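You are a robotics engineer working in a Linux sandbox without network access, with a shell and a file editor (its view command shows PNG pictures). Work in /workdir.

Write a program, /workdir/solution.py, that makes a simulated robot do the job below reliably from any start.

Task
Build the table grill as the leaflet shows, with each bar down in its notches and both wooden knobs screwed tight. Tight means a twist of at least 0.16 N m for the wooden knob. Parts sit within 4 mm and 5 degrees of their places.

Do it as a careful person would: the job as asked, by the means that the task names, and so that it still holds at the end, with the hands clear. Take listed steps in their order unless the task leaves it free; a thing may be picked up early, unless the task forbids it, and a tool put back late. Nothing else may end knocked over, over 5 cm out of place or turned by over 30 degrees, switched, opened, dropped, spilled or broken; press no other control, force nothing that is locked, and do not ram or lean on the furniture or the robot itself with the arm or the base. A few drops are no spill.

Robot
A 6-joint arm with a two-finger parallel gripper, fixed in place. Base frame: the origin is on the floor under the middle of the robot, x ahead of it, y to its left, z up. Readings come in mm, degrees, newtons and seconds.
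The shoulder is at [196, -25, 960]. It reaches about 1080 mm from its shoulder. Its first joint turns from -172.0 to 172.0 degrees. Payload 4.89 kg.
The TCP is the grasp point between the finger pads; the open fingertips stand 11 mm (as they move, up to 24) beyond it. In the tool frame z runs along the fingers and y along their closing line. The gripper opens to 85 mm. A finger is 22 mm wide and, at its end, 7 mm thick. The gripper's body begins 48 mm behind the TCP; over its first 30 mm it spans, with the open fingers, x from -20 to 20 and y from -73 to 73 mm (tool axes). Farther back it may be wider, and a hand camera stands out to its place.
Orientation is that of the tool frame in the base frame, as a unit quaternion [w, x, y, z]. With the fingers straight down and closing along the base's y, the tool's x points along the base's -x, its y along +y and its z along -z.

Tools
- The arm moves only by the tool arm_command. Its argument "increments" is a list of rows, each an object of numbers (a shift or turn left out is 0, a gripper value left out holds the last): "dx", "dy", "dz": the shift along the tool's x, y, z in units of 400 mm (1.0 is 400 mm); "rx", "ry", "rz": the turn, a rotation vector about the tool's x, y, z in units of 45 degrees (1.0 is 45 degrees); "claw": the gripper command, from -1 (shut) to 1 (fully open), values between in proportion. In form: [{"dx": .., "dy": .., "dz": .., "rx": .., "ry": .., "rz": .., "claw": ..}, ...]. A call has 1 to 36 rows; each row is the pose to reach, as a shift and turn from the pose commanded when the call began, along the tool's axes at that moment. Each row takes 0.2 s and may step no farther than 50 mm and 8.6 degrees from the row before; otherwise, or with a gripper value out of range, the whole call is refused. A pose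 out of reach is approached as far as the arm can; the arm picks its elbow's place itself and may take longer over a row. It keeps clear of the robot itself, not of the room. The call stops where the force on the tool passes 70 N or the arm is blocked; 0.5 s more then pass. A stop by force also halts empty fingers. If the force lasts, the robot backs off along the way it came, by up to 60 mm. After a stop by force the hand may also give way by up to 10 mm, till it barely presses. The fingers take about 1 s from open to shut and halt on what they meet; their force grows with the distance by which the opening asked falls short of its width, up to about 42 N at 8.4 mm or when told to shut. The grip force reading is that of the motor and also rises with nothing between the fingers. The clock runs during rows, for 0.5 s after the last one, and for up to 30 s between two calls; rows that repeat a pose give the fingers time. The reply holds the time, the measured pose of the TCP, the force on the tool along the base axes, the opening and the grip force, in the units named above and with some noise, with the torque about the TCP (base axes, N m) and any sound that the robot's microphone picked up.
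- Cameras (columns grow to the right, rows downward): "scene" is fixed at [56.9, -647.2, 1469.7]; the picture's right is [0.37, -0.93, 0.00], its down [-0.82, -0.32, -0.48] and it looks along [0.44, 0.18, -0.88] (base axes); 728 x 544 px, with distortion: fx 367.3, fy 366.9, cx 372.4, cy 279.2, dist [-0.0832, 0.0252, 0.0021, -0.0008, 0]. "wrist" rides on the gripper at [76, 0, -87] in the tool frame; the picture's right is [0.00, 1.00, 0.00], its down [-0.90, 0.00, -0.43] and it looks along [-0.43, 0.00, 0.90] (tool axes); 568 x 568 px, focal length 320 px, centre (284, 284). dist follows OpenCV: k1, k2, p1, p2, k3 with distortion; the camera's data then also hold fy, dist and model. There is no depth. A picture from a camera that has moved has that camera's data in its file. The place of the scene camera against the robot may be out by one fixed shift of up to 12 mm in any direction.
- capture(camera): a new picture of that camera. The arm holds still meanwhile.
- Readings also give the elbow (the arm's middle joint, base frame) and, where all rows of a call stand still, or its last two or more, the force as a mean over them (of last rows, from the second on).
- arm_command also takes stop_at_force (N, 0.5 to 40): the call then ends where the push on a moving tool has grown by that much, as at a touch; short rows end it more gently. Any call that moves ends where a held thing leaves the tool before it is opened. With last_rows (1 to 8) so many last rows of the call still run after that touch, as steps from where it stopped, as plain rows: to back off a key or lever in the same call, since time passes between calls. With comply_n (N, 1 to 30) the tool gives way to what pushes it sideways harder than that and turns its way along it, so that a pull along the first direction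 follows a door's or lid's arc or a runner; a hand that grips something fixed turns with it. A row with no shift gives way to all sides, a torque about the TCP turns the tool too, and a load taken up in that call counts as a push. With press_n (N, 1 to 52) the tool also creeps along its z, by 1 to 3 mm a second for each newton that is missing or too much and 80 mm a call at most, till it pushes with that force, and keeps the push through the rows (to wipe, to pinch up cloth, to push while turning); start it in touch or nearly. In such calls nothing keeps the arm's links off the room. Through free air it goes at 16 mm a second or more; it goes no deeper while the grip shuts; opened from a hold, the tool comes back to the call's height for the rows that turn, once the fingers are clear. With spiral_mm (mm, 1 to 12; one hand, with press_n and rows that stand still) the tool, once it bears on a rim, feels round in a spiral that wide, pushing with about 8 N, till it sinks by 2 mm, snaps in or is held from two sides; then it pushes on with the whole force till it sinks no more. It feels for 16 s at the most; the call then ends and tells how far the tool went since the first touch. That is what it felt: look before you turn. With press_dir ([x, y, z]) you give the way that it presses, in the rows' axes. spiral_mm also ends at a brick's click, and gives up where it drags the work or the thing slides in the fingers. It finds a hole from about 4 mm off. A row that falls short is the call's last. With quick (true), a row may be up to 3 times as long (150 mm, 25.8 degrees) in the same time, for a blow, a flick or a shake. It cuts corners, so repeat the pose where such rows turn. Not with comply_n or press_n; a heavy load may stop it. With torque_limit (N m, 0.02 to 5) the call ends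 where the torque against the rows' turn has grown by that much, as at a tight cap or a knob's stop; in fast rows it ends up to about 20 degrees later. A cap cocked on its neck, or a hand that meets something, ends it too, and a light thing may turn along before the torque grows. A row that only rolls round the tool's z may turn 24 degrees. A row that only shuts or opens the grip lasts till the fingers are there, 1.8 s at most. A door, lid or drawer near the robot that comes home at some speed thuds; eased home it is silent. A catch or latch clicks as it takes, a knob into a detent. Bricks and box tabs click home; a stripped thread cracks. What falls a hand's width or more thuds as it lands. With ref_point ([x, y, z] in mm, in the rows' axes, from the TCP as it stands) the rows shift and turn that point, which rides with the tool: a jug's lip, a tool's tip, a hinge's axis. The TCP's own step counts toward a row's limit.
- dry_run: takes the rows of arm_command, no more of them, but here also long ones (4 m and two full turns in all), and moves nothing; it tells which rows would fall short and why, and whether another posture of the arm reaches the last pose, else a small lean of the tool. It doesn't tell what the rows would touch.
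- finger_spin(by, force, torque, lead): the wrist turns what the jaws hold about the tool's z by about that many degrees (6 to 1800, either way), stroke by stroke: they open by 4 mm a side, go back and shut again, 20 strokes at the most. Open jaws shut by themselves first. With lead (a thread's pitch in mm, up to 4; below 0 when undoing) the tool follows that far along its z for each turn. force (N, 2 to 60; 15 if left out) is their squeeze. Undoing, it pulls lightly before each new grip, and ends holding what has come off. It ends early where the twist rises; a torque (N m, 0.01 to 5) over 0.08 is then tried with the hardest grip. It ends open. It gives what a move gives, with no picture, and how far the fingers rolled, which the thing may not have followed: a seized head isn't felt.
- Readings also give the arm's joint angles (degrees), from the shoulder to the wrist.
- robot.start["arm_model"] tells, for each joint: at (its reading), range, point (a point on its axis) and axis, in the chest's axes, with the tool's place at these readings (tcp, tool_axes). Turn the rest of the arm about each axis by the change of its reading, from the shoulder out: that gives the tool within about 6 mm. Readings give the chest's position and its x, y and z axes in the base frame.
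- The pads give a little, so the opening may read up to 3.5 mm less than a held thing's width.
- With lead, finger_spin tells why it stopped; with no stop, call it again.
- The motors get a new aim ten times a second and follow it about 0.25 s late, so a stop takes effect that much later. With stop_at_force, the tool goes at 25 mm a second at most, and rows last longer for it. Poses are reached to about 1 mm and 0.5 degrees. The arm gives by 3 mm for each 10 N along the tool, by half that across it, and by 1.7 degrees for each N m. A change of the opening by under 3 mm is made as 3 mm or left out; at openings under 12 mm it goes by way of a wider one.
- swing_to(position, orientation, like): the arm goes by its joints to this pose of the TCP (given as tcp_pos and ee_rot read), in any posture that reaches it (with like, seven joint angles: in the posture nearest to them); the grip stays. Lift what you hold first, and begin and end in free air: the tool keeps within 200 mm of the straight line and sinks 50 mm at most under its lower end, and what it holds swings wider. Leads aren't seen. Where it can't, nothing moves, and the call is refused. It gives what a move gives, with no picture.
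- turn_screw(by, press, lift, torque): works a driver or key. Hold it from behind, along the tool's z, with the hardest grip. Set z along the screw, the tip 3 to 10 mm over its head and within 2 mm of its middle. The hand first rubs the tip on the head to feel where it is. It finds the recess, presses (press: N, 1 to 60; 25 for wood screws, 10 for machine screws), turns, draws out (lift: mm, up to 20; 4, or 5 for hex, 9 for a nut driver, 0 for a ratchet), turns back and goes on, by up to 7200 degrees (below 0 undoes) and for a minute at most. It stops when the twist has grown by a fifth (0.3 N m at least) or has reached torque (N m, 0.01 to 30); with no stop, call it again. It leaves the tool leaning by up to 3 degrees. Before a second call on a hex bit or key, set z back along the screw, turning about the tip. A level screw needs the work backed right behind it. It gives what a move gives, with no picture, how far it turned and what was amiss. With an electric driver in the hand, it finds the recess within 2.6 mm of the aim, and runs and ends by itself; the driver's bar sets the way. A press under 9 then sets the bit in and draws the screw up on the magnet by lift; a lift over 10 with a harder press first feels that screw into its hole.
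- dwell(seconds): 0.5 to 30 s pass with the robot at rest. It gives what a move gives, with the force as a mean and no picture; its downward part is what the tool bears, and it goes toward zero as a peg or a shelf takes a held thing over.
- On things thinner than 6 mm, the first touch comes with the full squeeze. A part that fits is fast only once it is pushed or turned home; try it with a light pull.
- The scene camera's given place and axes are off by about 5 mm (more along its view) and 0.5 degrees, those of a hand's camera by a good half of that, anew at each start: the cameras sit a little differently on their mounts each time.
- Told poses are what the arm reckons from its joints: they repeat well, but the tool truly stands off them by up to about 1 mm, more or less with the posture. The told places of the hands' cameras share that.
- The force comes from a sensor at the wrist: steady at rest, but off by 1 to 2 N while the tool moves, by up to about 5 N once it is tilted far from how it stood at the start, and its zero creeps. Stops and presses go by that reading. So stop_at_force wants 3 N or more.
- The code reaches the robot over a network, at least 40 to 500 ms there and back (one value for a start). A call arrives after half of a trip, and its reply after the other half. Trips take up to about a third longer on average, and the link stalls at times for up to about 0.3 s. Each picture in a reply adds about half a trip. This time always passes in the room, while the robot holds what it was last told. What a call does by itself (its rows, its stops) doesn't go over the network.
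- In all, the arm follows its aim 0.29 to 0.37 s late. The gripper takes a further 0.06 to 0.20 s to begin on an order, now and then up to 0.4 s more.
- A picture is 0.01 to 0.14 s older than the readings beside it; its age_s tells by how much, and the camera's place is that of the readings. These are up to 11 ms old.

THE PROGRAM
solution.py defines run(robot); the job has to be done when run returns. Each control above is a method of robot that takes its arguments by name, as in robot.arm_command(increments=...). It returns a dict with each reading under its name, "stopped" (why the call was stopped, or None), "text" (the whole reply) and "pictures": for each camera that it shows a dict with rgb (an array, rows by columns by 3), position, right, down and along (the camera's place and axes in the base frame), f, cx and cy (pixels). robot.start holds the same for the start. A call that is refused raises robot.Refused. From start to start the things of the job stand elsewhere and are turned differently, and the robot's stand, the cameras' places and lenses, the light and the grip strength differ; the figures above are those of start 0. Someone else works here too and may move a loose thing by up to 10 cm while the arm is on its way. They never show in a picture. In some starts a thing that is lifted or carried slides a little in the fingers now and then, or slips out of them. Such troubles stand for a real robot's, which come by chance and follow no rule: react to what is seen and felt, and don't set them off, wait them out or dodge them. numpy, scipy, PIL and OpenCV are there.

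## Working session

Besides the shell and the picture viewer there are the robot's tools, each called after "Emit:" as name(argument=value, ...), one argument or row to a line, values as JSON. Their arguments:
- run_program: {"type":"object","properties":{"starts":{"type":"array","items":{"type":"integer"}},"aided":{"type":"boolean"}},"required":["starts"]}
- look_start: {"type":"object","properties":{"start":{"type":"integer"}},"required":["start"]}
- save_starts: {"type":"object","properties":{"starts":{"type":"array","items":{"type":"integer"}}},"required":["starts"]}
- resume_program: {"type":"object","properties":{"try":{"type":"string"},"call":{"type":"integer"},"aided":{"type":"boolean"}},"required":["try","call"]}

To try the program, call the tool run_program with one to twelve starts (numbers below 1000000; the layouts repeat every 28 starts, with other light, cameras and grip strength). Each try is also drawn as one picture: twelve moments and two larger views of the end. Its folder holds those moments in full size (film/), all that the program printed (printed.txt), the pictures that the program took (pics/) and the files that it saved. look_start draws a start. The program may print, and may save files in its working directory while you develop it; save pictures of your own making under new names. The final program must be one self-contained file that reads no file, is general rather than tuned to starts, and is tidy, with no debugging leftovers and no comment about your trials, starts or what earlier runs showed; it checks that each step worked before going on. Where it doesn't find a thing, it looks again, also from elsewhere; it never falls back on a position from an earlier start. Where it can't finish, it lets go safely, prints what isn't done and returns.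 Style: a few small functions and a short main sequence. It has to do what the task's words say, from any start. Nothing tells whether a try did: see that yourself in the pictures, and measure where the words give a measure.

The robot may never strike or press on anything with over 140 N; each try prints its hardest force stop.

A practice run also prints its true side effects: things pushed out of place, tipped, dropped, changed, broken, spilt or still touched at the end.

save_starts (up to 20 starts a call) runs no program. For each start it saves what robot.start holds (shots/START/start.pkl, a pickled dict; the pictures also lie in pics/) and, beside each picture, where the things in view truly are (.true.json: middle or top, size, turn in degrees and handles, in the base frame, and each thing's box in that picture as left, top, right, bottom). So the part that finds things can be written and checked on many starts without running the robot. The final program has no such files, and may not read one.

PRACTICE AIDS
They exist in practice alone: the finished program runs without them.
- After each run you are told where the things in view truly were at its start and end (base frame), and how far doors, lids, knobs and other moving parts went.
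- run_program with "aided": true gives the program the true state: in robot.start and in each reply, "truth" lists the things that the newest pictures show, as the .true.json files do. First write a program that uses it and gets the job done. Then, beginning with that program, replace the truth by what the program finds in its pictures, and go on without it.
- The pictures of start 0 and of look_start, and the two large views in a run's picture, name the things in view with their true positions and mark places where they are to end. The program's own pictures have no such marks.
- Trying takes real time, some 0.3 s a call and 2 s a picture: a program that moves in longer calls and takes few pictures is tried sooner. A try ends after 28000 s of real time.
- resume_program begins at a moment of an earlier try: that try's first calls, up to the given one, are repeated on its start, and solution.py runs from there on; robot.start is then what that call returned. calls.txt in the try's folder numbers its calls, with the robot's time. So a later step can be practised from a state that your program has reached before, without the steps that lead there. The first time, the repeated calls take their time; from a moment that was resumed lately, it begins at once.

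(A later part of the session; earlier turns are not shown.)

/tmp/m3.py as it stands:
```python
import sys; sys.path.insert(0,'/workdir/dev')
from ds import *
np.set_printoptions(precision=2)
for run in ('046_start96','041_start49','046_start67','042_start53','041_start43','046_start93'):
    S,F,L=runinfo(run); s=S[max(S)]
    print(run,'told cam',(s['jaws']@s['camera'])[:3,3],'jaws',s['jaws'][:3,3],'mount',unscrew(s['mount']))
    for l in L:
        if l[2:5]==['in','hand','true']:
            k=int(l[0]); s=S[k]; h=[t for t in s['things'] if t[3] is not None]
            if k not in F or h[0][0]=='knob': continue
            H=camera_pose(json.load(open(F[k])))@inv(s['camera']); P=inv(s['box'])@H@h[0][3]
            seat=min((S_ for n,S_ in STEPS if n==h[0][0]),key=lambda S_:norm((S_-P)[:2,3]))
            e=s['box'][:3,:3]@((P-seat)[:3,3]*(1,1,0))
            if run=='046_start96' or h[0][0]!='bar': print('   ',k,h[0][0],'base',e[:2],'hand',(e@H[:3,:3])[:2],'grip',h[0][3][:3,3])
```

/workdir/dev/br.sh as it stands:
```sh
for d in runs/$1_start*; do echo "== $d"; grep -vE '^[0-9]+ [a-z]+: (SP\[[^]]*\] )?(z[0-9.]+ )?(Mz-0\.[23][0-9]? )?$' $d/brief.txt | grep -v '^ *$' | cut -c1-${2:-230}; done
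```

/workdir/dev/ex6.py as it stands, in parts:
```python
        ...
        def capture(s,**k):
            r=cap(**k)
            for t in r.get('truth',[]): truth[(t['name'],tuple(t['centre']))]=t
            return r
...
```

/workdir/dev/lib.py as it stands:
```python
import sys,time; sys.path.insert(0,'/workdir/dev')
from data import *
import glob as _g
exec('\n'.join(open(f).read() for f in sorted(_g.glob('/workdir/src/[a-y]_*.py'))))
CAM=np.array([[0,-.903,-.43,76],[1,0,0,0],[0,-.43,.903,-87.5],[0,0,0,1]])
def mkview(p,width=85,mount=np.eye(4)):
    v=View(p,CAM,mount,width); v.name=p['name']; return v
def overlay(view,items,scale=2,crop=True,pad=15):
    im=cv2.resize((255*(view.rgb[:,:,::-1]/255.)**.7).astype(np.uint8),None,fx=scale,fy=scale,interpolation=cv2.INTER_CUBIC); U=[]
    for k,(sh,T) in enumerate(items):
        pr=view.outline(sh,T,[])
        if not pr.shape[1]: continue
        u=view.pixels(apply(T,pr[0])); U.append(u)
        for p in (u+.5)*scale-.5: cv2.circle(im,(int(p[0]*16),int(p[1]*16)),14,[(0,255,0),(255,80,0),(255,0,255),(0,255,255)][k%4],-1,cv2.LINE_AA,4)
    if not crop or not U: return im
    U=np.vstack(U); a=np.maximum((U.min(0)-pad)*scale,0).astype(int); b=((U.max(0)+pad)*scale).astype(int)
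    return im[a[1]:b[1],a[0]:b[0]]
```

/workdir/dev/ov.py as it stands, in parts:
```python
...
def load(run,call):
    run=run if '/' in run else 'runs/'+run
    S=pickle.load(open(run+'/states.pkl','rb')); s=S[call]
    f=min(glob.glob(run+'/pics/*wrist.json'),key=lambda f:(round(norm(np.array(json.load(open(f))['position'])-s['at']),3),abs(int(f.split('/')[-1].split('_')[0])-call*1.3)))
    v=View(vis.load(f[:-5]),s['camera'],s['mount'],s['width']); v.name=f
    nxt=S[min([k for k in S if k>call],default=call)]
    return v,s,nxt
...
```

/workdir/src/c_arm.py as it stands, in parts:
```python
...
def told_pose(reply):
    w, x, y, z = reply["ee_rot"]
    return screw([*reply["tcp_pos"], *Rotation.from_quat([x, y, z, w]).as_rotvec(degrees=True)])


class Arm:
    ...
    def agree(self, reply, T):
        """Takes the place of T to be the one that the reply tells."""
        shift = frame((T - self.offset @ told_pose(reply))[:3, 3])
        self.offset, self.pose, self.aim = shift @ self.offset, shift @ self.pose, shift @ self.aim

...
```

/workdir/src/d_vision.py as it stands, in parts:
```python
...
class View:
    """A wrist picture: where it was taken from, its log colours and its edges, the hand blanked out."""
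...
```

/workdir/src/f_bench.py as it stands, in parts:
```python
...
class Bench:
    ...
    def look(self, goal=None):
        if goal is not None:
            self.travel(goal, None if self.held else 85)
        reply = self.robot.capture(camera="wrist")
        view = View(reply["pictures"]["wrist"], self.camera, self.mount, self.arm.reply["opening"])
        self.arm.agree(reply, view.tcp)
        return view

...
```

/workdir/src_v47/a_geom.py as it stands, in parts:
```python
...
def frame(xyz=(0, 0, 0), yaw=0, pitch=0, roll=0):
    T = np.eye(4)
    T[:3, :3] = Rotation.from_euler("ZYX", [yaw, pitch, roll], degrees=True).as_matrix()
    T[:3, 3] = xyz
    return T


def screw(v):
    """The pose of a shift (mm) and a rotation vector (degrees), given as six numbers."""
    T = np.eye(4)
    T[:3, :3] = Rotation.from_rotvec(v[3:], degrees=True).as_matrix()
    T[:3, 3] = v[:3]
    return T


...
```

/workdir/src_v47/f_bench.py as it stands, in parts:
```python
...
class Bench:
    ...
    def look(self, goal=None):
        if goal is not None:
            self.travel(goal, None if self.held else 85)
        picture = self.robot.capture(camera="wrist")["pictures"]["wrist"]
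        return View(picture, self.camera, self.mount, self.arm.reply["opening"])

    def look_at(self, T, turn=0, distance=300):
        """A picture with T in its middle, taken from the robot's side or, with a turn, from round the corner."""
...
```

```bash
cd /workdir && cat /tmp/m2.py; ls runs/048 runs/048/* | head -30; ls runs/047/* | head -20; head -5 runs/047/*1000*/calls.txt; cat dev/reg.py
```

```text
import sys; sys.path.insert(0,'/workdir/dev')
from ds import *
rows=[]
for f in sorted(glob.glob('runs/04[1-36]_*/states.pkl'))+sorted(glob.glob('runs/045_*/states.pkl')):
    run=f.split('/')[1]; S,F,L=runinfo(run)
    for l in L:
        if l[2:5]==['in','hand','true']:
            k=int(l[0]); s=S[k]; h=[t for t in s['things'] if t[3] is not None and t[0]=='comb']
            if not h or k not in F: continue
            H=camera_pose(json.load(open(F[k])))@inv(s['camera']); P=inv(s['box'])@H@h[0][3]
            if P[0,0]<0: P=P@frame(yaw=180)
            d=unscrew(P); d[1]-=50*np.sign(d[1])
            nxt=[' '.join(x) for x in L if k<int(x[0])<=k+3]
            sp='SP' if any('spiral' in x for x in nxt) else 'PR' if any('press' in x for x in nxt) else ''
            rows.append((run,k,d,sp,joints(H,180)))
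for run,k,d,sp,q in rows:
    if sp or abs(d[1])>1.2: print(run,k,d,sp,q.round())
A=np.array([r[2] for r in rows if abs(r[2][3])<1.5]); print(len(A),A.std(0),np.abs(A).max(0))
# regression of tumbled on recorded three-view sights: python3 dev/reg.py out.pkl
from ds import *
import lib
def cases():
    out=[]
    for f in sorted(glob.glob('runs/0[34]*/states.pkl')):
        run=f.split('/')[1]
        if int(run[:3])<33: continue
        try: S,F,L=runinfo(run)
        except Exception: continue
        name=None; seek=False
        for l in L:
            if l[2:3]==['build_in']: name=' '.join(l[3:]); seek=False
            if l[2:3]==['seek']: seek=True
            if l[2:3]==['tumbled'] and not seek and int(l[0]) in S and any(k>int(l[0]) for k in S): out.append((run,int(l[0]),name,' '.join(l[3:])))
    return out
def job(c):
    run,last,name,old=c; S,F,_=runinfo(run); ks=[k for k in S if k<=last][-3:]; nxt=min(k for k in S if k>last)
    if not all(k in F for k in ks): return None
    b=bench_at(run,ks[-1]); b2=bench_at(run,nxt); V=[view(run,k) for k in ks]; cen=apply(V[1].pose,(0,0,300))
    L=[i for i,t in enumerate(b.things) if t.name==name and t.seat is None]
    if not L: return None
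    i=min(L,key=lambda i:norm((b.things[i].pose[:3,3]-cen)[:2])); t=b.things[i]
    for o,o2 in zip(b.things,b2.things):
        if o is not t: o.pose=o2.pose
    lib.RANDOM.bit_generator.state=np.random.default_rng(1).bit_generator.state
    T=tumbled(b,t,V,330); best=LAST[0]
    tr=[x for k in ks for x in S[k]['truth']]; tt=true_of(dict(truth=tr),name,LAST[1])
    e=norm(np.array(tt['centre'])-centre(name,LAST[1])) if tt else 999
    dt=abs(tt['tilt']-np.degrees(np.arccos(LAST[1][2,2]*.9999))) if tt else 999
    return run,last,name,best,e,dt
src=open('src/f_bench.py').read(); i=src.index('def tumbled'); j=src.index('def confirm(')
import os; PE=float(os.environ.get('PE',.35))
def evidence(T, outlines):
    total = 0
    for view, (points, ahead) in outlines:
        u = view.pixels(apply(T, points))
        steps = (ahead - points) / np.exp(-cdist(u, u, "sqeuclidean") / 8).sum(1)[:, None] ** 0.7
        share = support(T[None], [(view, np.stack([points, points + steps]))], 0)[0]
        total += (share - np.where(sample(view.edges, u[None])[0].any(1), 0.35, PE)) @ norm(steps, axis=1)
    return total
LAST=[]; exec(src[i:j].replace("    return T if best >","    LAST[:]=best,T\n    return T if best >"))
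if __name__=='__main__':
    from multiprocessing import Pool
    C=cases(); from collections import Counter; print(len(C),Counter(c[2] for c in C),flush=True)
    if len(sys.argv)>1:
        keep=[]; n=Counter()
        for c in C[::-1]:
            n[c[2]]+=1
            if n[c[2]]<=(45 if c[2]=='comb' else 14): keep.append(c)
        pickle.dump([r for r in Pool(2).map(job,keep,1) if r],open(sys.argv[1],'wb'))ls: cannot access 'runs/048': No such file or directory
ls: cannot access 'runs/048/*': No such file or directory
ls: cannot access 'runs/047/*': No such file or directory
head: cannot open 'runs/047/*1000*/calls.txt' for reading: No such file or directory
```

```bash
cd /workdir && ls -la /tmp/w; ps aux | grep python | head; diff src_v47/c_arm.py src/c_arm.py
```

```text
total 36
drwxr-xr-x 2 agent agent 4096 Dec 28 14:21 .
drwxrwxrwt 5 root  root  4096 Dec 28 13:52 ..
-rw-r--r-- 1 agent agent 9578 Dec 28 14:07 base.pkl
-rw-r--r-- 1 agent agent  222 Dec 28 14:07 out.txt
-rw-r--r-- 1 agent agent 9578 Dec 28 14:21 v1.pkl
agent    11565  0.0  0.0   4320  2656 ?        S    14:27   0:00 grep python
61a62,66
> def told_pose(reply):
>     w, x, y, z = reply["ee_rot"]
>     return screw([*reply["tcp_pos"], *Rotation.from_quat([x, y, z, w]).as_rotvec(degrees=True)])
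> 
> 
64c69
<     Its poses are those of the jaws, which stand a little off the told TCP."""
---
>     Its poses are shifted to agree with the camera's told place, from which all parts are measured."""
67c72
<         self.robot, self.width, self.jaws = robot, 85, np.eye(4)
---
>         self.robot, self.width, self.offset = robot, 85, np.eye(4)
71,73c76
<         w, x, y, z = reply["ee_rot"]
<         self.reply = reply
<         self.pose = screw([*reply["tcp_pos"], *Rotation.from_quat([x, y, z, w]).as_rotvec(degrees=True)]) @ self.jaws
---
>         self.reply, self.pose = reply, self.offset @ told_pose(reply)
75a79,83
>     def agree(self, reply, T):
>         """Takes the place of T to be the one that the reply tells."""
>         shift = frame((T - self.offset @ told_pose(reply))[:3, 3])
>         self.offset, self.pose, self.aim = shift @ self.offset, shift @ self.pose, shift @ self.aim
> 
81c89
<             steps = [unscrew(self.jaws @ inv(self.aim) @ T @ inv(self.jaws)) for T in poses[:36]]
---
>             steps = [unscrew(inv(self.aim) @ T) for T in poses[:36]]
```

```bash
cd /workdir && ls runs | tail -12; ls runs/047_1000 | head; head -8 runs/047_1000/calls.txt | cut -c1-250; ls runs/047_1000/pics | head -5; cat runs/047_1000/pics/002*.json | head -40 | tr -d '\n '; python3 - <<'E'
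import pickle
a=pickle.load(open('/tmp/w/base.pkl','rb')); b=pickle.load(open('/tmp/w/v1.pkl','rb'))
def cls(r): return 'none' if r[3]<=45 else 'ok' if r[4]<6 and (r[5]<12 or r[2] in('knob','drip cup')) else 'bad'
from collections import Counter
print(); print(Counter((x[2],cls(x),cls(y)) for x,y in zip(a,b)))
for x,y in zip(a,b):
    if cls(x)!=cls(y) or cls(x)!='ok': print(x[:3],'%.0f %.1f %.0f'%x[3:],'|','%.0f %.1f %.0f'%y[3:])
E
```

```text
047_start1002
047_start1003
047_start1004
047_start1005
047_start1006
047_start1007
047_start1008
047_start1009
048_start1006
048_start1009
048_start49
048_start96

Counter({('comb', 'ok', 'ok'): 39, ('knob', 'ok', 'ok'): 14, ('gutter', 'ok', 'ok'): 14, ('bar', 'ok', 'ok'): 13, ('coal grate', 'ok', 'ok'): 11, ('drip cup', 'ok', 'ok'): 9, ('comb', 'none', 'none'): 6, ('ash pan', 'ok', 'ok'): 6, ('drip cup', 'bad', 'bad'): 1})
('044_start69', 125, 'comb') 17 147.9 110 | 12 157.4 126
('044_start69', 82, 'comb') 10 292.7 13 | 11 294.5 14
('044_start68', 129, 'comb') 11 536.4 10 | 11 536.4 10
('044_start68', 86, 'comb') 14 560.9 8 | 14 560.9 8
('044_start65', 146, 'comb') 24 59.1 49 | 30 55.4 42
('044_start65', 103, 'comb') 27 62.7 54 | 32 70.4 71
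('039_start4', 226, 'drip cup') 194 999.0 999 | 194 999.0 999ls: cannot access 'runs/047_1000': No such file or directory
head: cannot open 'runs/047_1000/calls.txt' for reading: No such file or directory
ls: cannot access 'runs/047_1000/pics': No such file or directory
cat: 'runs/047_1000/pics/002*.json': No such file or directory
```

```bash
cd /workdir && ls runs/047_start1002; head -8 runs/047_start1002/calls.txt | cut -c1-250; ls runs/047_start1002/pics | head -5; ls -d runs/046*; cat runs/047_start1002/pics/$(ls runs/047_start1002/pics | grep json | sed -n 4p) | tr -d '\n '; echo; cat dev/ds.py
```

```text
calls.txt
film
film.png
pics
printed.txt
solution.py
1 2.4 s arm_command
2 2.5 s capture
3 7.1 s arm_command
4 7.2 s capture
5 11.0 s arm_command
6 11.1 s capture
7 14.9 s arm_command
8 15.0 s capture
000_scene.json
000_scene.png
000_wrist.json
000_wrist.png
002_wrist.json
runs/046_start64
runs/046_start67
runs/046_start93
runs/046_start94
runs/046_start96
runs/046_start97
{"position":[871.8,120.2,1107.3],"right":[-0.9636,-0.267,0.0009],"down":[-0.2405,0.8693,0.4318],"along":[-0.1161,0.4159,-0.902],"f":320.2,"cx":284.0,"cy":284.0,"age_s":0.034}
from lib import *
import pickle,re,functools
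np.set_printoptions(precision=1,suppress=True,linewidth=200)
NAMES={'grill firebox':'firebox','wooden knob':'knob','fat gutter':'gutter','notched comb':'comb','grill bar':'bar'}
@functools.lru_cache(None)
def runinfo(run):
    S=pickle.load(open(f'runs/{run}/states.pkl','rb'))
    fs=sorted(glob.glob(f'runs/{run}/pics/*wrist.json'),key=lambda f:int(f.split('/')[-1].split('_')[0]))
    P=[np.array(json.load(open(f))['position']) for f in fs]; out={}; i=0
    for k in S:
        j=next((j for j in range(i,len(fs)) if norm(P[j]-S[k]['at'])<1e-3),None)
        if j is not None: out[k]=fs[j]; i=j+1
    return S,out,[l.split() for l in open(f'runs/{run}/log.txt')]
def view(run,k):
    S,F,_=runinfo(run); s=S[k]; v=View(vis.load(F[k][:-5]),s['camera'],s['mount'],s['width']); v.name=F[k]; return v
def bench_at(run,k):
    s=runinfo(run)[0][k]; b=Bench.__new__(Bench); b.things=[]; b.held=None; b.level=s['level']; b.camera=s['camera']; b.mount=s['mount']; b.ground=np.zeros((0,2))
    for n,T,seat,grip in s['things']:
        t=b.add(n,T); t.seat=seat
    b.box=b.things[0]
    S=runinfo(run)[0]; s0=next(S[j] for j in S if len(S[j]['things'])>8)
    b.ground=np.vstack([apply(T,SHAPES[n].points)[:,:2] for n,T,_,_ in s0['things'] if n not in('firebox','leaflet','rack','stand')])
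    return b
def centre(name,T): return apply(T,(0,0,11.5) if name=='bar' else SHAPES[name].middle)
def true_of(s,name,T):
    c=centre(name,T); L=[t for t in s['truth'] if NAMES.get(t['name'],t['name'])==name]
    return min(L,key=lambda t:norm(c-t['centre'])) if L else None
def err(s,name,T):
    t=true_of(s,name,T); return np.array(t['centre'])-centre(name,T) if t else np.full(3,np.nan)
RUNS=[f'024_start{s}' for s in (0,1,5,6,7,12,16,22)]+['020_start10','020_start18']
```

```bash
cd /workdir && python3 - <<'E'
import re
p='src/c_arm.py'; s=open(p).read()
s=s.replace('''def told_pose(reply):
    w, x, y, z = reply["ee_rot"]
    return screw([*reply["tcp_pos"], *Rotation.from_quat([x, y, z, w]).as_rotvec(degrees=True)])


''','')
s=s.replace('''        self.reply, self.pose = reply, self.offset @ told_pose(reply)
''','''        w, x, y, z = reply["ee_rot"]
        told = screw([*reply["tcp_pos"], *Rotation.from_quat([x, y, z, w]).as_rotvec(degrees=True)])
        self.reply, self.pose = reply, self.offset @ told
''')
s=s.replace('''    def agree(self, reply, T):
        """Takes the place of T to be the one that the reply tells."""
        shift = frame((T - self.offset @ told_pose(reply))[:3, 3])
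''','''    def agree(self, T):
        """Takes the hand to stand at the place of T."""
        shift = frame((T - self.pose)[:3, 3])
''')
open(p,'w').write(s)
p='src/f_bench.py'; s=open(p).read()
s=s.replace('''        reply = self.robot.capture(camera="wrist")
        view = View(reply["pictures"]["wrist"], self.camera, self.mount, self.arm.reply["opening"])
        self.arm.agree(reply, view.tcp)
''','''        picture = self.robot.capture(camera="wrist")["pictures"]["wrist"]
        view = View(picture, self.camera, self.mount, self.arm.reply["opening"])
        self.arm.agree(view.tcp)
''')
open(p,'w').write(s)
E
sh dev/mk.sh; grep -n "agree\|offset" src/c_arm.py src/f_bench.py
```

```text
src/c_arm.py:64:    Its poses are shifted to agree with the camera's told place, from which all parts are measured."""
src/c_arm.py:67:        self.robot, self.width, self.offset = robot, 85, np.eye(4)
src/c_arm.py:73:        self.reply, self.pose = reply, self.offset @ told
src/c_arm.py:76:    def agree(self, T):
src/c_arm.py:79:        self.offset, self.pose, self.aim = shift @ self.offset, shift @ self.pose, shift @ self.aim
src/f_bench.py:96:        self.arm.agree(view.tcp)
```

Emit:
run_program(
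  starts=[1006],
  aided=true,
)

```text
start 1006: the program ran to its end; ended at 1191 s after 411 calls; force stops 0; side effects: none; picture: runs/049_start1006/film.png
truly, at the start (base frame, mm): grill firebox middle [912.0, 175.0, 793.0], turned 91.0 degrees; ash pan middle [676.0, 412.0, 759.0], turned 76.0 degrees; coal grate middle [913.0, 549.0, 760.0], turned 145.0 degrees; notched comb middle [653.0, 115.0, 781.0], turned -74.0 degrees; notched comb middle [689.0, 125.0, 781.0], turned -74.0 degrees; grill bar middle [839.0, -100.0, 791.0], turned -79.0 degrees; grill bar middle [847.0, -138.0, 791.0], turned -79.0 degrees; grill bar middle [854.0, -175.0, 791.0], turned -79.0 degrees; grill bar middle [861.0, -212.0, 791.0], turned -79.0 degrees; grill bar middle [868.0, -250.0, 791.0], turned -79.0 degrees; grill bar middle [875.0, -287.0, 791.0], turned -79.0 degrees; drip cup middle [696.0, -140.0, 765.0], turned 106.0 degrees; fat gutter middle [615.0, -208.0, 759.0], turned -90.0 degrees; wooden knob middle [769.0, 18.0, 766.0], turned -81.0 degrees; wooden knob middle [691.0, -261.0, 766.0], turned 21.0 degrees; comb stand middle [671.0, 120.0, 758.0], turned -74.0 degrees
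truly, at the end (base frame, mm): grill firebox middle [890.0, 176.0, 793.0], turned 81.0 degrees; ash pan middle [866.0, 180.0, 791.0], turned 81.0 degrees; coal grate middle [863.0, 179.0, 813.0], turned 81.0 degrees; notched comb middle [817.0, 189.0, 839.0], turned 81.0 degrees; notched comb middle [915.0, 172.0, 834.0], turned 81.0 degrees; grill bar middle [850.0, 87.0, 853.0], turned -100.0 degrees; grill bar middle [856.0, 124.0, 853.0], turned -100.0 degrees; grill bar middle [863.0, 162.0, 853.0], turned -100.0 degrees; grill bar middle [869.0, 199.0, 853.0], turned -100.0 degrees; grill bar middle [875.0, 237.0, 853.0], turned -100.0 degrees; grill bar middle [882.0, 274.0, 853.0], turned -100.0 degrees; fat gutter middle [961.0, 165.0, 827.0], turned 81.0 degrees; wooden knob middle [840.0, 24.0, 839.0], turned -89.0 degrees; wooden knob middle [891.0, 336.0, 839.0], turned -145.0 degrees; comb stand middle [671.0, 120.0, 758.0], turned -74.0 degrees; leaflet middle [1160.0, 186.0, 883.0], turned -91.0 degrees
The grill is built.
```

```bash
cd /workdir && sh dev/br.sh 049 | grep -v 'bar: z3[0-9.]* HOP *$'; python3 dev/chk.py 049; python3 - <<'E'
import pickle,numpy as np
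np.set_printoptions(precision=2,suppress=True)
S=pickle.load(open('runs/049_start1006/states.pkl','rb'))
O=np.array([s['offset'][:3,3] for s in S.values()]); print(O[:12]); print(O[8:].mean(0),O[8:].std(0),np.abs(O[8:]-O[8:].mean(0)).max(0))
E
```

```text
== runs/049_start1006
SURVEY 
28 knob: DRAG DETOUR SETDOWN z16.0 
53 knob: TUM[1.,0.,-1.2],tilt90/89 z74.1 Mz-0.29 
91 knob: z73.9 Mz-0.18 
143 grate: T(4,0,7;2) SLID40/81(0,0,3,0,2,0) SP[-1.8,-1.1,-0.8] z52.3 
164 cup: SLID70/76(0,0,-3,0,-2,0) z28.4 
312 bar: SLID50/65(0,0,0,0,0,0) z102.3 
END 411 t1191 cpu139
049_start1006  pan 0.2/0/0  gra 2.9/0/0  cup 0.9/0/0  gut 1.0/0/0  com 1.3/0/0  kno 0.8/0/0  bar 1.2/1/3
[[ 0.    0.    0.  ]
 [ 0.2   0.12  0.38]
 [-0.44  1.83  0.34]
 [ 0.43  0.05  0.41]
 [-1.72 -0.46  0.15]
 [-1.77  0.35 -0.31]
 [-0.56  0.72 -0.61]
 [-0.63  0.79 -0.56]
 [-0.59  0.88 -0.7 ]
 [-0.3   0.85 -0.6 ]
 [-0.71  1.04 -0.19]
 [-0.68  0.59 -0.58]]
[-0.67  0.77 -0.65] [0.26 0.34 0.24] [1.02 1.47 0.92]
```

Emit:
run_program(
  starts=[1009,96,49,64,67],
  aided=true,
)

```text
start 1009: the program ran to its end; ended at 1145 s after 379 calls; force stops 0; side effects: none; picture: runs/050_start1009/film.png
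truly, at the start (base frame, mm): grill firebox middle [877.0, 42.0, 793.0], turned 84.0 degrees; ash pan middle [736.0, 490.0, 759.0], turned 63.0 degrees; coal grate middle [1000.0, 471.0, 760.0], turned -143.0 degrees; notched comb middle [652.0, 114.0, 781.0], turned -88.0 degrees; notched comb middle [690.0, 115.0, 781.0], turned -88.0 degrees; grill bar middle [880.0, -195.0, 791.0], turned -93.0 degrees; grill bar middle [878.0, -233.0, 791.0], turned -93.0 degrees; grill bar middle [876.0, -271.0, 791.0], turned -93.0 degrees; grill bar middle [874.0, -309.0, 791.0], turned -93.0 degrees; grill bar middle [872.0, -347.0, 791.0], turned -93.0 degrees; grill bar middle [870.0, -385.0, 791.0], turned -93.0 degrees; drip cup middle [741.0, -229.0, 765.0], turned -104.0 degrees; fat gutter middle [659.0, -217.0, 759.0], turned 88.0 degrees; wooden knob middle [796.0, -458.0, 766.0], turned -7.0 degrees; wooden knob middle [713.0, -394.0, 766.0], turned -172.0 degrees
truly, at the end (base frame, mm): grill firebox middle [877.0, 41.0, 793.0], turned 84.0 degrees; ash pan middle [853.0, 45.0, 791.0], turned 84.0 degrees; coal grate middle [852.0, 44.0, 813.0], turned -96.0 degrees; notched comb middle [802.0, 49.0, 839.0], turned -96.0 degrees; notched comb middle [903.0, 39.0, 834.0], turned -96.0 degrees; grill bar middle [843.0, -50.0, 853.0], turned -96.0 degrees; grill bar middle [846.0, -13.0, 853.0], turned -96.0 degrees; grill bar middle [851.0, 25.0, 853.0], turned -96.0 degrees; grill bar middle [855.0, 63.0, 853.0], turned -96.0 degrees; grill bar middle [859.0, 101.0, 853.0], turned -96.0 degrees; grill bar middle [864.0, 138.0, 853.0], turned -96.0 degrees; fat gutter middle [949.0, 33.0, 827.0], turned 84.0 degrees; wooden knob middle [869.0, 201.0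, 839.0], turned -74.0 degrees; wooden knob middle [835.0, -113.0, 839.0], turned -136.0 degrees; comb stand middle [671.0, 114.0, 758.0], turned -88.0 degrees; leaflet middle [1134.0, 102.0, 883.0], turned -97.0 degrees
The grill is built.

start 96: the program ran to its end; ended at 1142 s after 381 calls; force stops 0; side effects: none; picture: runs/050_start96/film.png
truly, at the start (base frame, mm): grill firebox middle [715.0, 209.0, 793.0], turned -87.0 degrees; ash pan middle [603.0, 598.0, 759.0], turned 102.0 degrees; coal grate middle [864.0, 537.0, 760.0], turned 157.0 degrees; notched comb middle [522.0, 154.0, 781.0], turned -87.0 degrees; notched comb middle [560.0, 155.0, 781.0], turned -87.0 degrees; grill bar middle [840.0, -72.0, 791.0], turned -94.0 degrees; grill bar middle [837.0, -110.0, 791.0], turned -94.0 degrees; grill bar middle [834.0, -148.0, 791.0], turned -94.0 degrees; grill bar middle [831.0, -186.0, 791.0], turned -94.0 degrees; grill bar middle [829.0, -224.0, 791.0], turned -94.0 degrees; grill bar middle [826.0, -262.0, 791.0], turned -94.0 degrees; drip cup middle [863.0, 119.0, 765.0], turned 139.0 degrees; fat gutter middle [527.0, -126.0, 759.0], turned -83.0 degrees; wooden knob middle [683.0, -105.0, 766.0], turned -37.0 degrees; wooden knob middle [654.0, -226.0, 766.0], turned -126.0 degrees
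truly, at the end (base frame, mm): grill firebox middle [715.0, 209.0, 793.0], turned -88.0 degrees; ash pan middle [740.0, 210.0, 791.0], turned 93.0 degrees; coal grate middle [740.0, 211.0, 813.0], turned 92.0 degrees; notched comb middle [790.0, 212.0, 839.0], turned 93.0 degrees; notched comb middle [691.0, 208.0, 834.0], turned 92.0 degrees; grill bar middle [735.0, 305.0, 853.0], turned -88.0 degrees; grill bar middle [737.0, 267.0, 853.0], turned -88.0 degrees; grill bar middle [739.0, 229.0, 853.0], turned -88.0 degrees; grill bar middle [740.0, 191.0, 853.0], turned -88.0 degrees; grill bar middle [742.0, 153.0, 853.0], turned -88.0 degrees; grill bar middle [744.0, 115.0, 853.0], turned -88.0 degrees; drip cup middle [642.0, 206.0, 793.0], turned 145.0 degrees; fat gutter middle [643.0, 206.0, 827.0], turned 93.0 degrees; wooden knob middle [733.0, 368.0, 839.0], turned -72.0 degrees; wooden knob middle [747.0, 52.0, 839.0], turned -133.0 degrees; comb stand middle [542.0, 155.0, 758.0], turned -87.0 degrees
The grill is built.

start 49: the program ran to its end; ended at 1233 s after 393 calls; force stops 0; side effects: none; picture: runs/050_start49/film.png
truly, at the start (base frame, mm): grill firebox middle [728.0, 243.0, 793.0], turned -91.0 degrees; ash pan middle [620.0, 626.0, 759.0], turned 72.0 degrees; coal grate middle [883.0, 573.0, 760.0], turned -58.0 degrees; notched comb middle [543.0, 308.0, 781.0], turned -95.0 degrees; notched comb middle [581.0, 304.0, 781.0], turned -95.0 degrees; grill bar middle [833.0, -65.0, 791.0], turned -111.0 degrees; grill bar middle [819.0, -101.0, 791.0], turned -111.0 degrees; grill bar middle [806.0, -136.0, 791.0], turned -111.0 degrees; grill bar middle [792.0, -172.0, 791.0], turned -111.0 degrees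; grill bar middle [778.0, -207.0, 791.0], turned -111.0 degrees; grill bar middle [765.0, -243.0, 791.0], turned -111.0 degrees; drip cup middle [860.0, 33.0, 765.0], turned -88.0 degrees; fat gutter middle [535.0, -127.0, 759.0], turned -92.0 degrees; wooden knob middle [597.0, -111.0, 766.0], turned -23.0 degrees; wooden knob middle [629.0, -202.0, 766.0], turned -51.0 degrees; comb stand middle [562.0, 306.0, 758.0], turned -95.0 degrees
truly, at the end (base frame, mm): grill firebox middle [728.0, 243.0, 793.0], turned -91.0 degrees; ash pan middle [753.0, 242.0, 791.0], turned 89.0 degrees; coal grate middle [753.0, 242.0, 813.0], turned -91.0 degrees; notched comb middle [803.0, 240.0, 839.0], turned -91.0 degrees; notched comb middle [702.0, 243.0, 834.0], turned -91.0 degrees; grill bar middle [753.0, 337.0, 853.0], turned -92.0 degrees; grill bar middle [753.0, 299.0, 853.0], turned -92.0 degrees; grill bar middle [753.0, 261.0, 853.0], turned -92.0 degrees; grill bar middle [751.0, 223.0, 853.0], turned -92.0 degrees; grill bar middle [750.0, 185.0, 853.0], turned -92.0 degrees; grill bar middle [749.0, 147.0, 853.0], turned -92.0 degrees; drip cup middle [655.0, 245.0, 793.0], turned -100.0 degrees; fat gutter middle [656.0, 244.0, 827.0], turned 89.0 degrees; wooden knob middle [756.0, 400.0, 839.0], turned -55.0 degrees; wooden knob middle [749.0, 84.0, 839.0], turned -66.0 degrees; comb stand middle [562.0, 306.0, 758.0], turned -95.0 degrees
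Setback: the hand was stopped, or lost its load, as it rose
The grill is built.

start 64: the program ran to its end; ended at 1347 s after 406 calls; force stops 0; side effects: none; picture: runs/050_start64/film.png
truly, at the start (base frame, mm): grill firebox middle [846.0, 207.0, 793.0], turned -99.0 degrees; ash pan middle [637.0, 521.0, 759.0], turned -96.0 degrees; coal grate middle [800.0, 545.0, 760.0], turned -88.0 degrees; notched comb middle [608.0, 203.0, 781.0], turned -94.0 degrees; notched comb middle [646.0, 201.0, 781.0], turned -94.0 degrees; grill bar middle [877.0, -58.0, 791.0], turned -93.0 degrees; grill bar middle [875.0, -95.0, 791.0], turned -93.0 degrees; grill bar middle [873.0, -133.0, 791.0], turned -93.0 degrees; grill bar middle [871.0, -171.0, 791.0], turned -93.0 degrees; grill bar middle [869.0, -209.0, 791.0], turned -93.0 degrees; grill bar middle [867.0, -247.0, 791.0], turned -93.0 degrees; drip cup middle [667.0, -284.0, 765.0], turned 149.0 degrees; fat gutter middle [595.0, -120.0, 759.0], turned -90.0 degrees; wooden knob middle [640.0, 31.0, 766.0], turned 141.0 degrees; wooden knob middle [712.0, -174.0, 766.0], turned 82.0 degrees; comb stand middle [627.0, 202.0, 758.0], turned -94.0 degrees
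truly, at the end (base frame, mm): grill firebox middle [845.0, 204.0, 793.0], turned -90.0 degrees; ash pan middle [870.0, 204.0, 791.0], turned -90.0 degrees; coal grate middle [870.0, 204.0, 813.0], turned -91.0 degrees; notched comb middle [920.0, 203.0, 839.0], turned -90.0 degrees; notched comb middle [820.0, 204.0, 834.0], turned -90.0 degrees; grill bar middle [871.0, 299.0, 853.0], turned -90.0 degrees; grill bar middle [869.0, 261.0, 853.0], turned -90.0 degrees; grill bar middle [870.0, 223.0, 853.0], turned -90.0 degrees; grill bar middle [870.0, 185.0, 853.0], turned -90.0 degrees; grill bar middle [869.0, 147.0, 853.0], turned -90.0 degrees; grill bar middle [870.0, 109.0, 853.0], turned -90.0 degrees; drip cup middle [773.0, 204.0, 793.0], turned -173.0 degrees; fat gutter middle [772.0, 204.0, 827.0], turned 90.0 degrees; wooden knob middle [871.0, 362.0, 839.0], turned 90.0 degrees; wooden knob middle [869.0, 46.0, 839.0], turned -135.0 degrees; comb stand middle [627.0, 202.0, 758.0], turned -94.0 degrees
Setback: the knob has moved
The grill is built.

start 67: the program ran to its end; ended at 1299 s after 421 calls; force stops 0; side effects: none; picture: runs/050_start67/film.png
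truly, at the start (base frame, mm): grill firebox middle [829.0, 157.0, 793.0], turned -90.0 degrees; ash pan middle [698.0, 515.0, 759.0], turned -85.0 degrees; coal grate middle [915.0, 489.0, 760.0], turned 64.0 degrees; notched comb middle [652.0, 55.0, 781.0], turned -79.0 degrees; notched comb middle [689.0, 62.0, 781.0], turned -79.0 degrees; grill bar middle [919.0, -91.0, 791.0], turned -105.0 degrees; grill bar middle [909.0, -128.0, 791.0], turned -105.0 degrees; grill bar middle [898.0, -164.0, 791.0], turned -105.0 degrees; grill bar middle [888.0, -201.0, 791.0], turned -105.0 degrees; grill bar middle [878.0, -238.0, 791.0], turned -105.0 degrees; grill bar middle [868.0, -274.0, 791.0], turned -105.0 degrees; drip cup middle [736.0, -193.0, 765.0], turned 169.0 degrees; fat gutter middle [629.0, -209.0, 759.0], turned 93.0 degrees; wooden knob middle [855.0, -361.0, 766.0], turned -159.0 degrees; comb stand middle [671.0, 58.0, 758.0], turned -79.0 degrees
truly, at the end (base frame, mm): grill firebox middle [828.0, 157.0, 793.0], turned -89.0 degrees; ash pan middle [852.0, 157.0, 791.0], turned -89.0 degrees; coal grate middle [853.0, 158.0, 813.0], turned 91.0 degrees; notched comb middle [903.0, 157.0, 839.0], turned 91.0 degrees; notched comb middle [803.0, 156.0, 834.0], turned 91.0 degrees; grill bar middle [852.0, 251.0, 853.0], turned -90.0 degrees; grill bar middle [852.0, 213.0, 853.0], turned -90.0 degrees; grill bar middle [851.0, 175.0, 853.0], turned -90.0 degrees; grill bar middle [852.0, 137.0, 853.0], turned -90.0 degrees; grill bar middle [852.0, 99.0, 853.0], turned -90.0 degrees; grill bar middle [853.0, 61.0, 853.0], turned -90.0 degrees; drip cup middle [755.0, 156.0, 793.0], turned -170.0 degrees; fat gutter middle [756.0, 155.0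, 827.0], turned -90.0 degrees; wooden knob middle [851.0, 315.0, 839.0], turned -55.0 degrees; wooden knob middle [854.0, -1.0, 839.0], turned 83.0 degrees; comb stand middle [671.0, 58.0, 758.0], turned -79.0 degrees
The grill is built.
```

```bash
cd /workdir && sh dev/br.sh 050 | grep -v 'bar: z3[0-9.]* HOP *$'; python3 dev/chk.py 050; sed -e "s#sorted(glob.glob('runs/04\[1-36\]_\*/states.pkl'))+sorted(glob.glob('runs/045_\*/states.pkl'))#sorted(glob.glob('runs/049_*/states.pkl')+glob.glob('runs/05*/states.pkl'))#" /tmp/m2.py > /tmp/m3.py; export OMP_NUM_THREADS=1; python3 /tmp/m3.py; python3 /tmp/m2.py | tail -1
```

```text
== runs/050_start1009
SURVEY 
113 grate: T(-3,2,-1;-0) z52.9 
END 379 t1145 cpu116
== runs/050_start49
SURVEY 
94 pan: T(0,1,4;-0) SLID61/85(0,0,1,0,0,0) z32.5 
114 grate: [123 in row 8: the held thing left the too 864,559,946] !!123 the hand was stopped, or lost its load, as it rose 
123 grate: TUM[1.5,0.6,-1.6],tilt0/1 T(-1,1,3;1) z53.2 
234 bar: T(-2,1,6;3) SLID80/86(0,0,-2,0,-4,0) z101.9 
294 bar: SLID73/79(0,0,0,0,-1,0) z101.8 
END 393 t1233 cpu136
== runs/050_start64
SURVEY 
28 knob: DRAG !!45 the knob has moved 
45 knob: TUM[2.4,0.1,-1.5],tilt90/90 TUM[2.2,-0.1,-1.3],tilt90/91 z74.1 Mz-0.3 
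END 406 t1347 cpu154
== runs/050_start67
SURVEY 
28 knob: DETOUR SETDOWN z16.1 
42 knob: TUM[1.4,1.5,0.5],tilt90/90 z74.9 Mz-0.29 
79 knob: DETOUR SETDOWN z16.1 
94 knob: TUM[1.1,0.9,0.6],tilt90/90 z74.8 Mz-0.29 V55/60(4,6,-5,1,1,4) 
END 421 t1299 cpu172
== runs/050_start96
SURVEY 
113 grate: T(2,-1,1;-0) z52.8 
132 cup: H66/71(0,0,-3,0,-2,0) z28.1 
END 381 t1142 cpu125
050_start1009  pan 1.5/0/0  gra 0.8/0/0  cup 0.5/0/0  gut 0.5/0/0  com 0.9/0/0  kno 1.1/0/0  bar 1.4/0/3
050_start49  pan 0.7/0/0  gra 0.7/0/0  cup 0.5/0/0  gut 1.0/0/0  com 1.4/0/0  kno 0.7/0/0  bar 1.7/1/3
050_start64  pan 0.5/0/0  gra 0.5/1/0  cup 0.8/0/0  gut 0.4/0/0  com 0.8/0/0  kno 0.8/0/0  bar 1.1/0/3
050_start67  pan 0.6/0/0  gra 0.9/0/0  cup 0.4/0/0  gut 1.4/1/0  com 1.0/0/0  kno 0.5/0/0  bar 1.8/1/3
050_start96  pan 0.5/1/0  gra 1.1/0/0  cup 0.4/0/0  gut 0.7/1/0  com 1.5/1/0  kno 0.9/0/0  bar 0.5/0/3
12 [0.5 0.4 0.5 0.1 0.1 0.2] [  1.    0.8 118.7   0.2   0.3   0.3]
52 [1.1 1.2 0.4 0.1 0.1 0.1] [  2.2   2.5 118.8   0.4   0.3   0.3]
```

```bash
cd /workdir && cat src/*.py > solution.py && awk 'length>120{print FILENAME": "FNR}' solution.py; python3 - <<'E'
import ast,collections
s=open('/workdir/solution.py').read(); t=ast.parse(s)
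defs=[n.name for n in ast.walk(t) if isinstance(n,(ast.FunctionDef,ast.ClassDef))]
stores=[n.id for n in ast.walk(t) if isinstance(n,ast.Name) and isinstance(n.ctx,ast.Store)]
loads=collections.Counter([n.id for n in ast.walk(t) if isinstance(n,ast.Name) and isinstance(n.ctx,ast.Load)]+[n.attr for n in ast.walk(t) if isinstance(n,ast.Attribute) and isinstance(n.ctx,ast.Load)])
print('unused defs',[d for d in defs if not loads[d] and not d.startswith('__')]); print('unused names',{x for x in stores if not loads[x]})
attrs={n.attr for n in ast.walk(t) if isinstance(n,ast.Attribute) and isinstance(n.ctx,ast.Store)}; print('unused attrs',[a for a in attrs if not loads[a]])
for f in ast.walk(t):
    if isinstance(f,ast.FunctionDef):
        L={n.id for n in ast.walk(f) if isinstance(n,ast.Name) and isinstance(n.ctx,ast.Load)}
        u=[a.arg for a in f.args.args if a.arg not in L and a.arg!='self']+[n.id for n in ast.walk(f) if isinstance(n,ast.Name) and isinstance(n.ctx,ast.Store) and n.id not in L and n.id!='_']
        if u: print(f.name,u)
print(len(s.splitlines()),len(defs), 'truth' in s, 'open(' in s)
E
rm -rf src_v51; cp -r src src_v51; md5sum solution.py
```

```text
unused defs ['run']
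unused names {'_'}
unused attrs []
1533 155 False False
c4facda5c901a59c4280adf3f39cea21  solution.py
```

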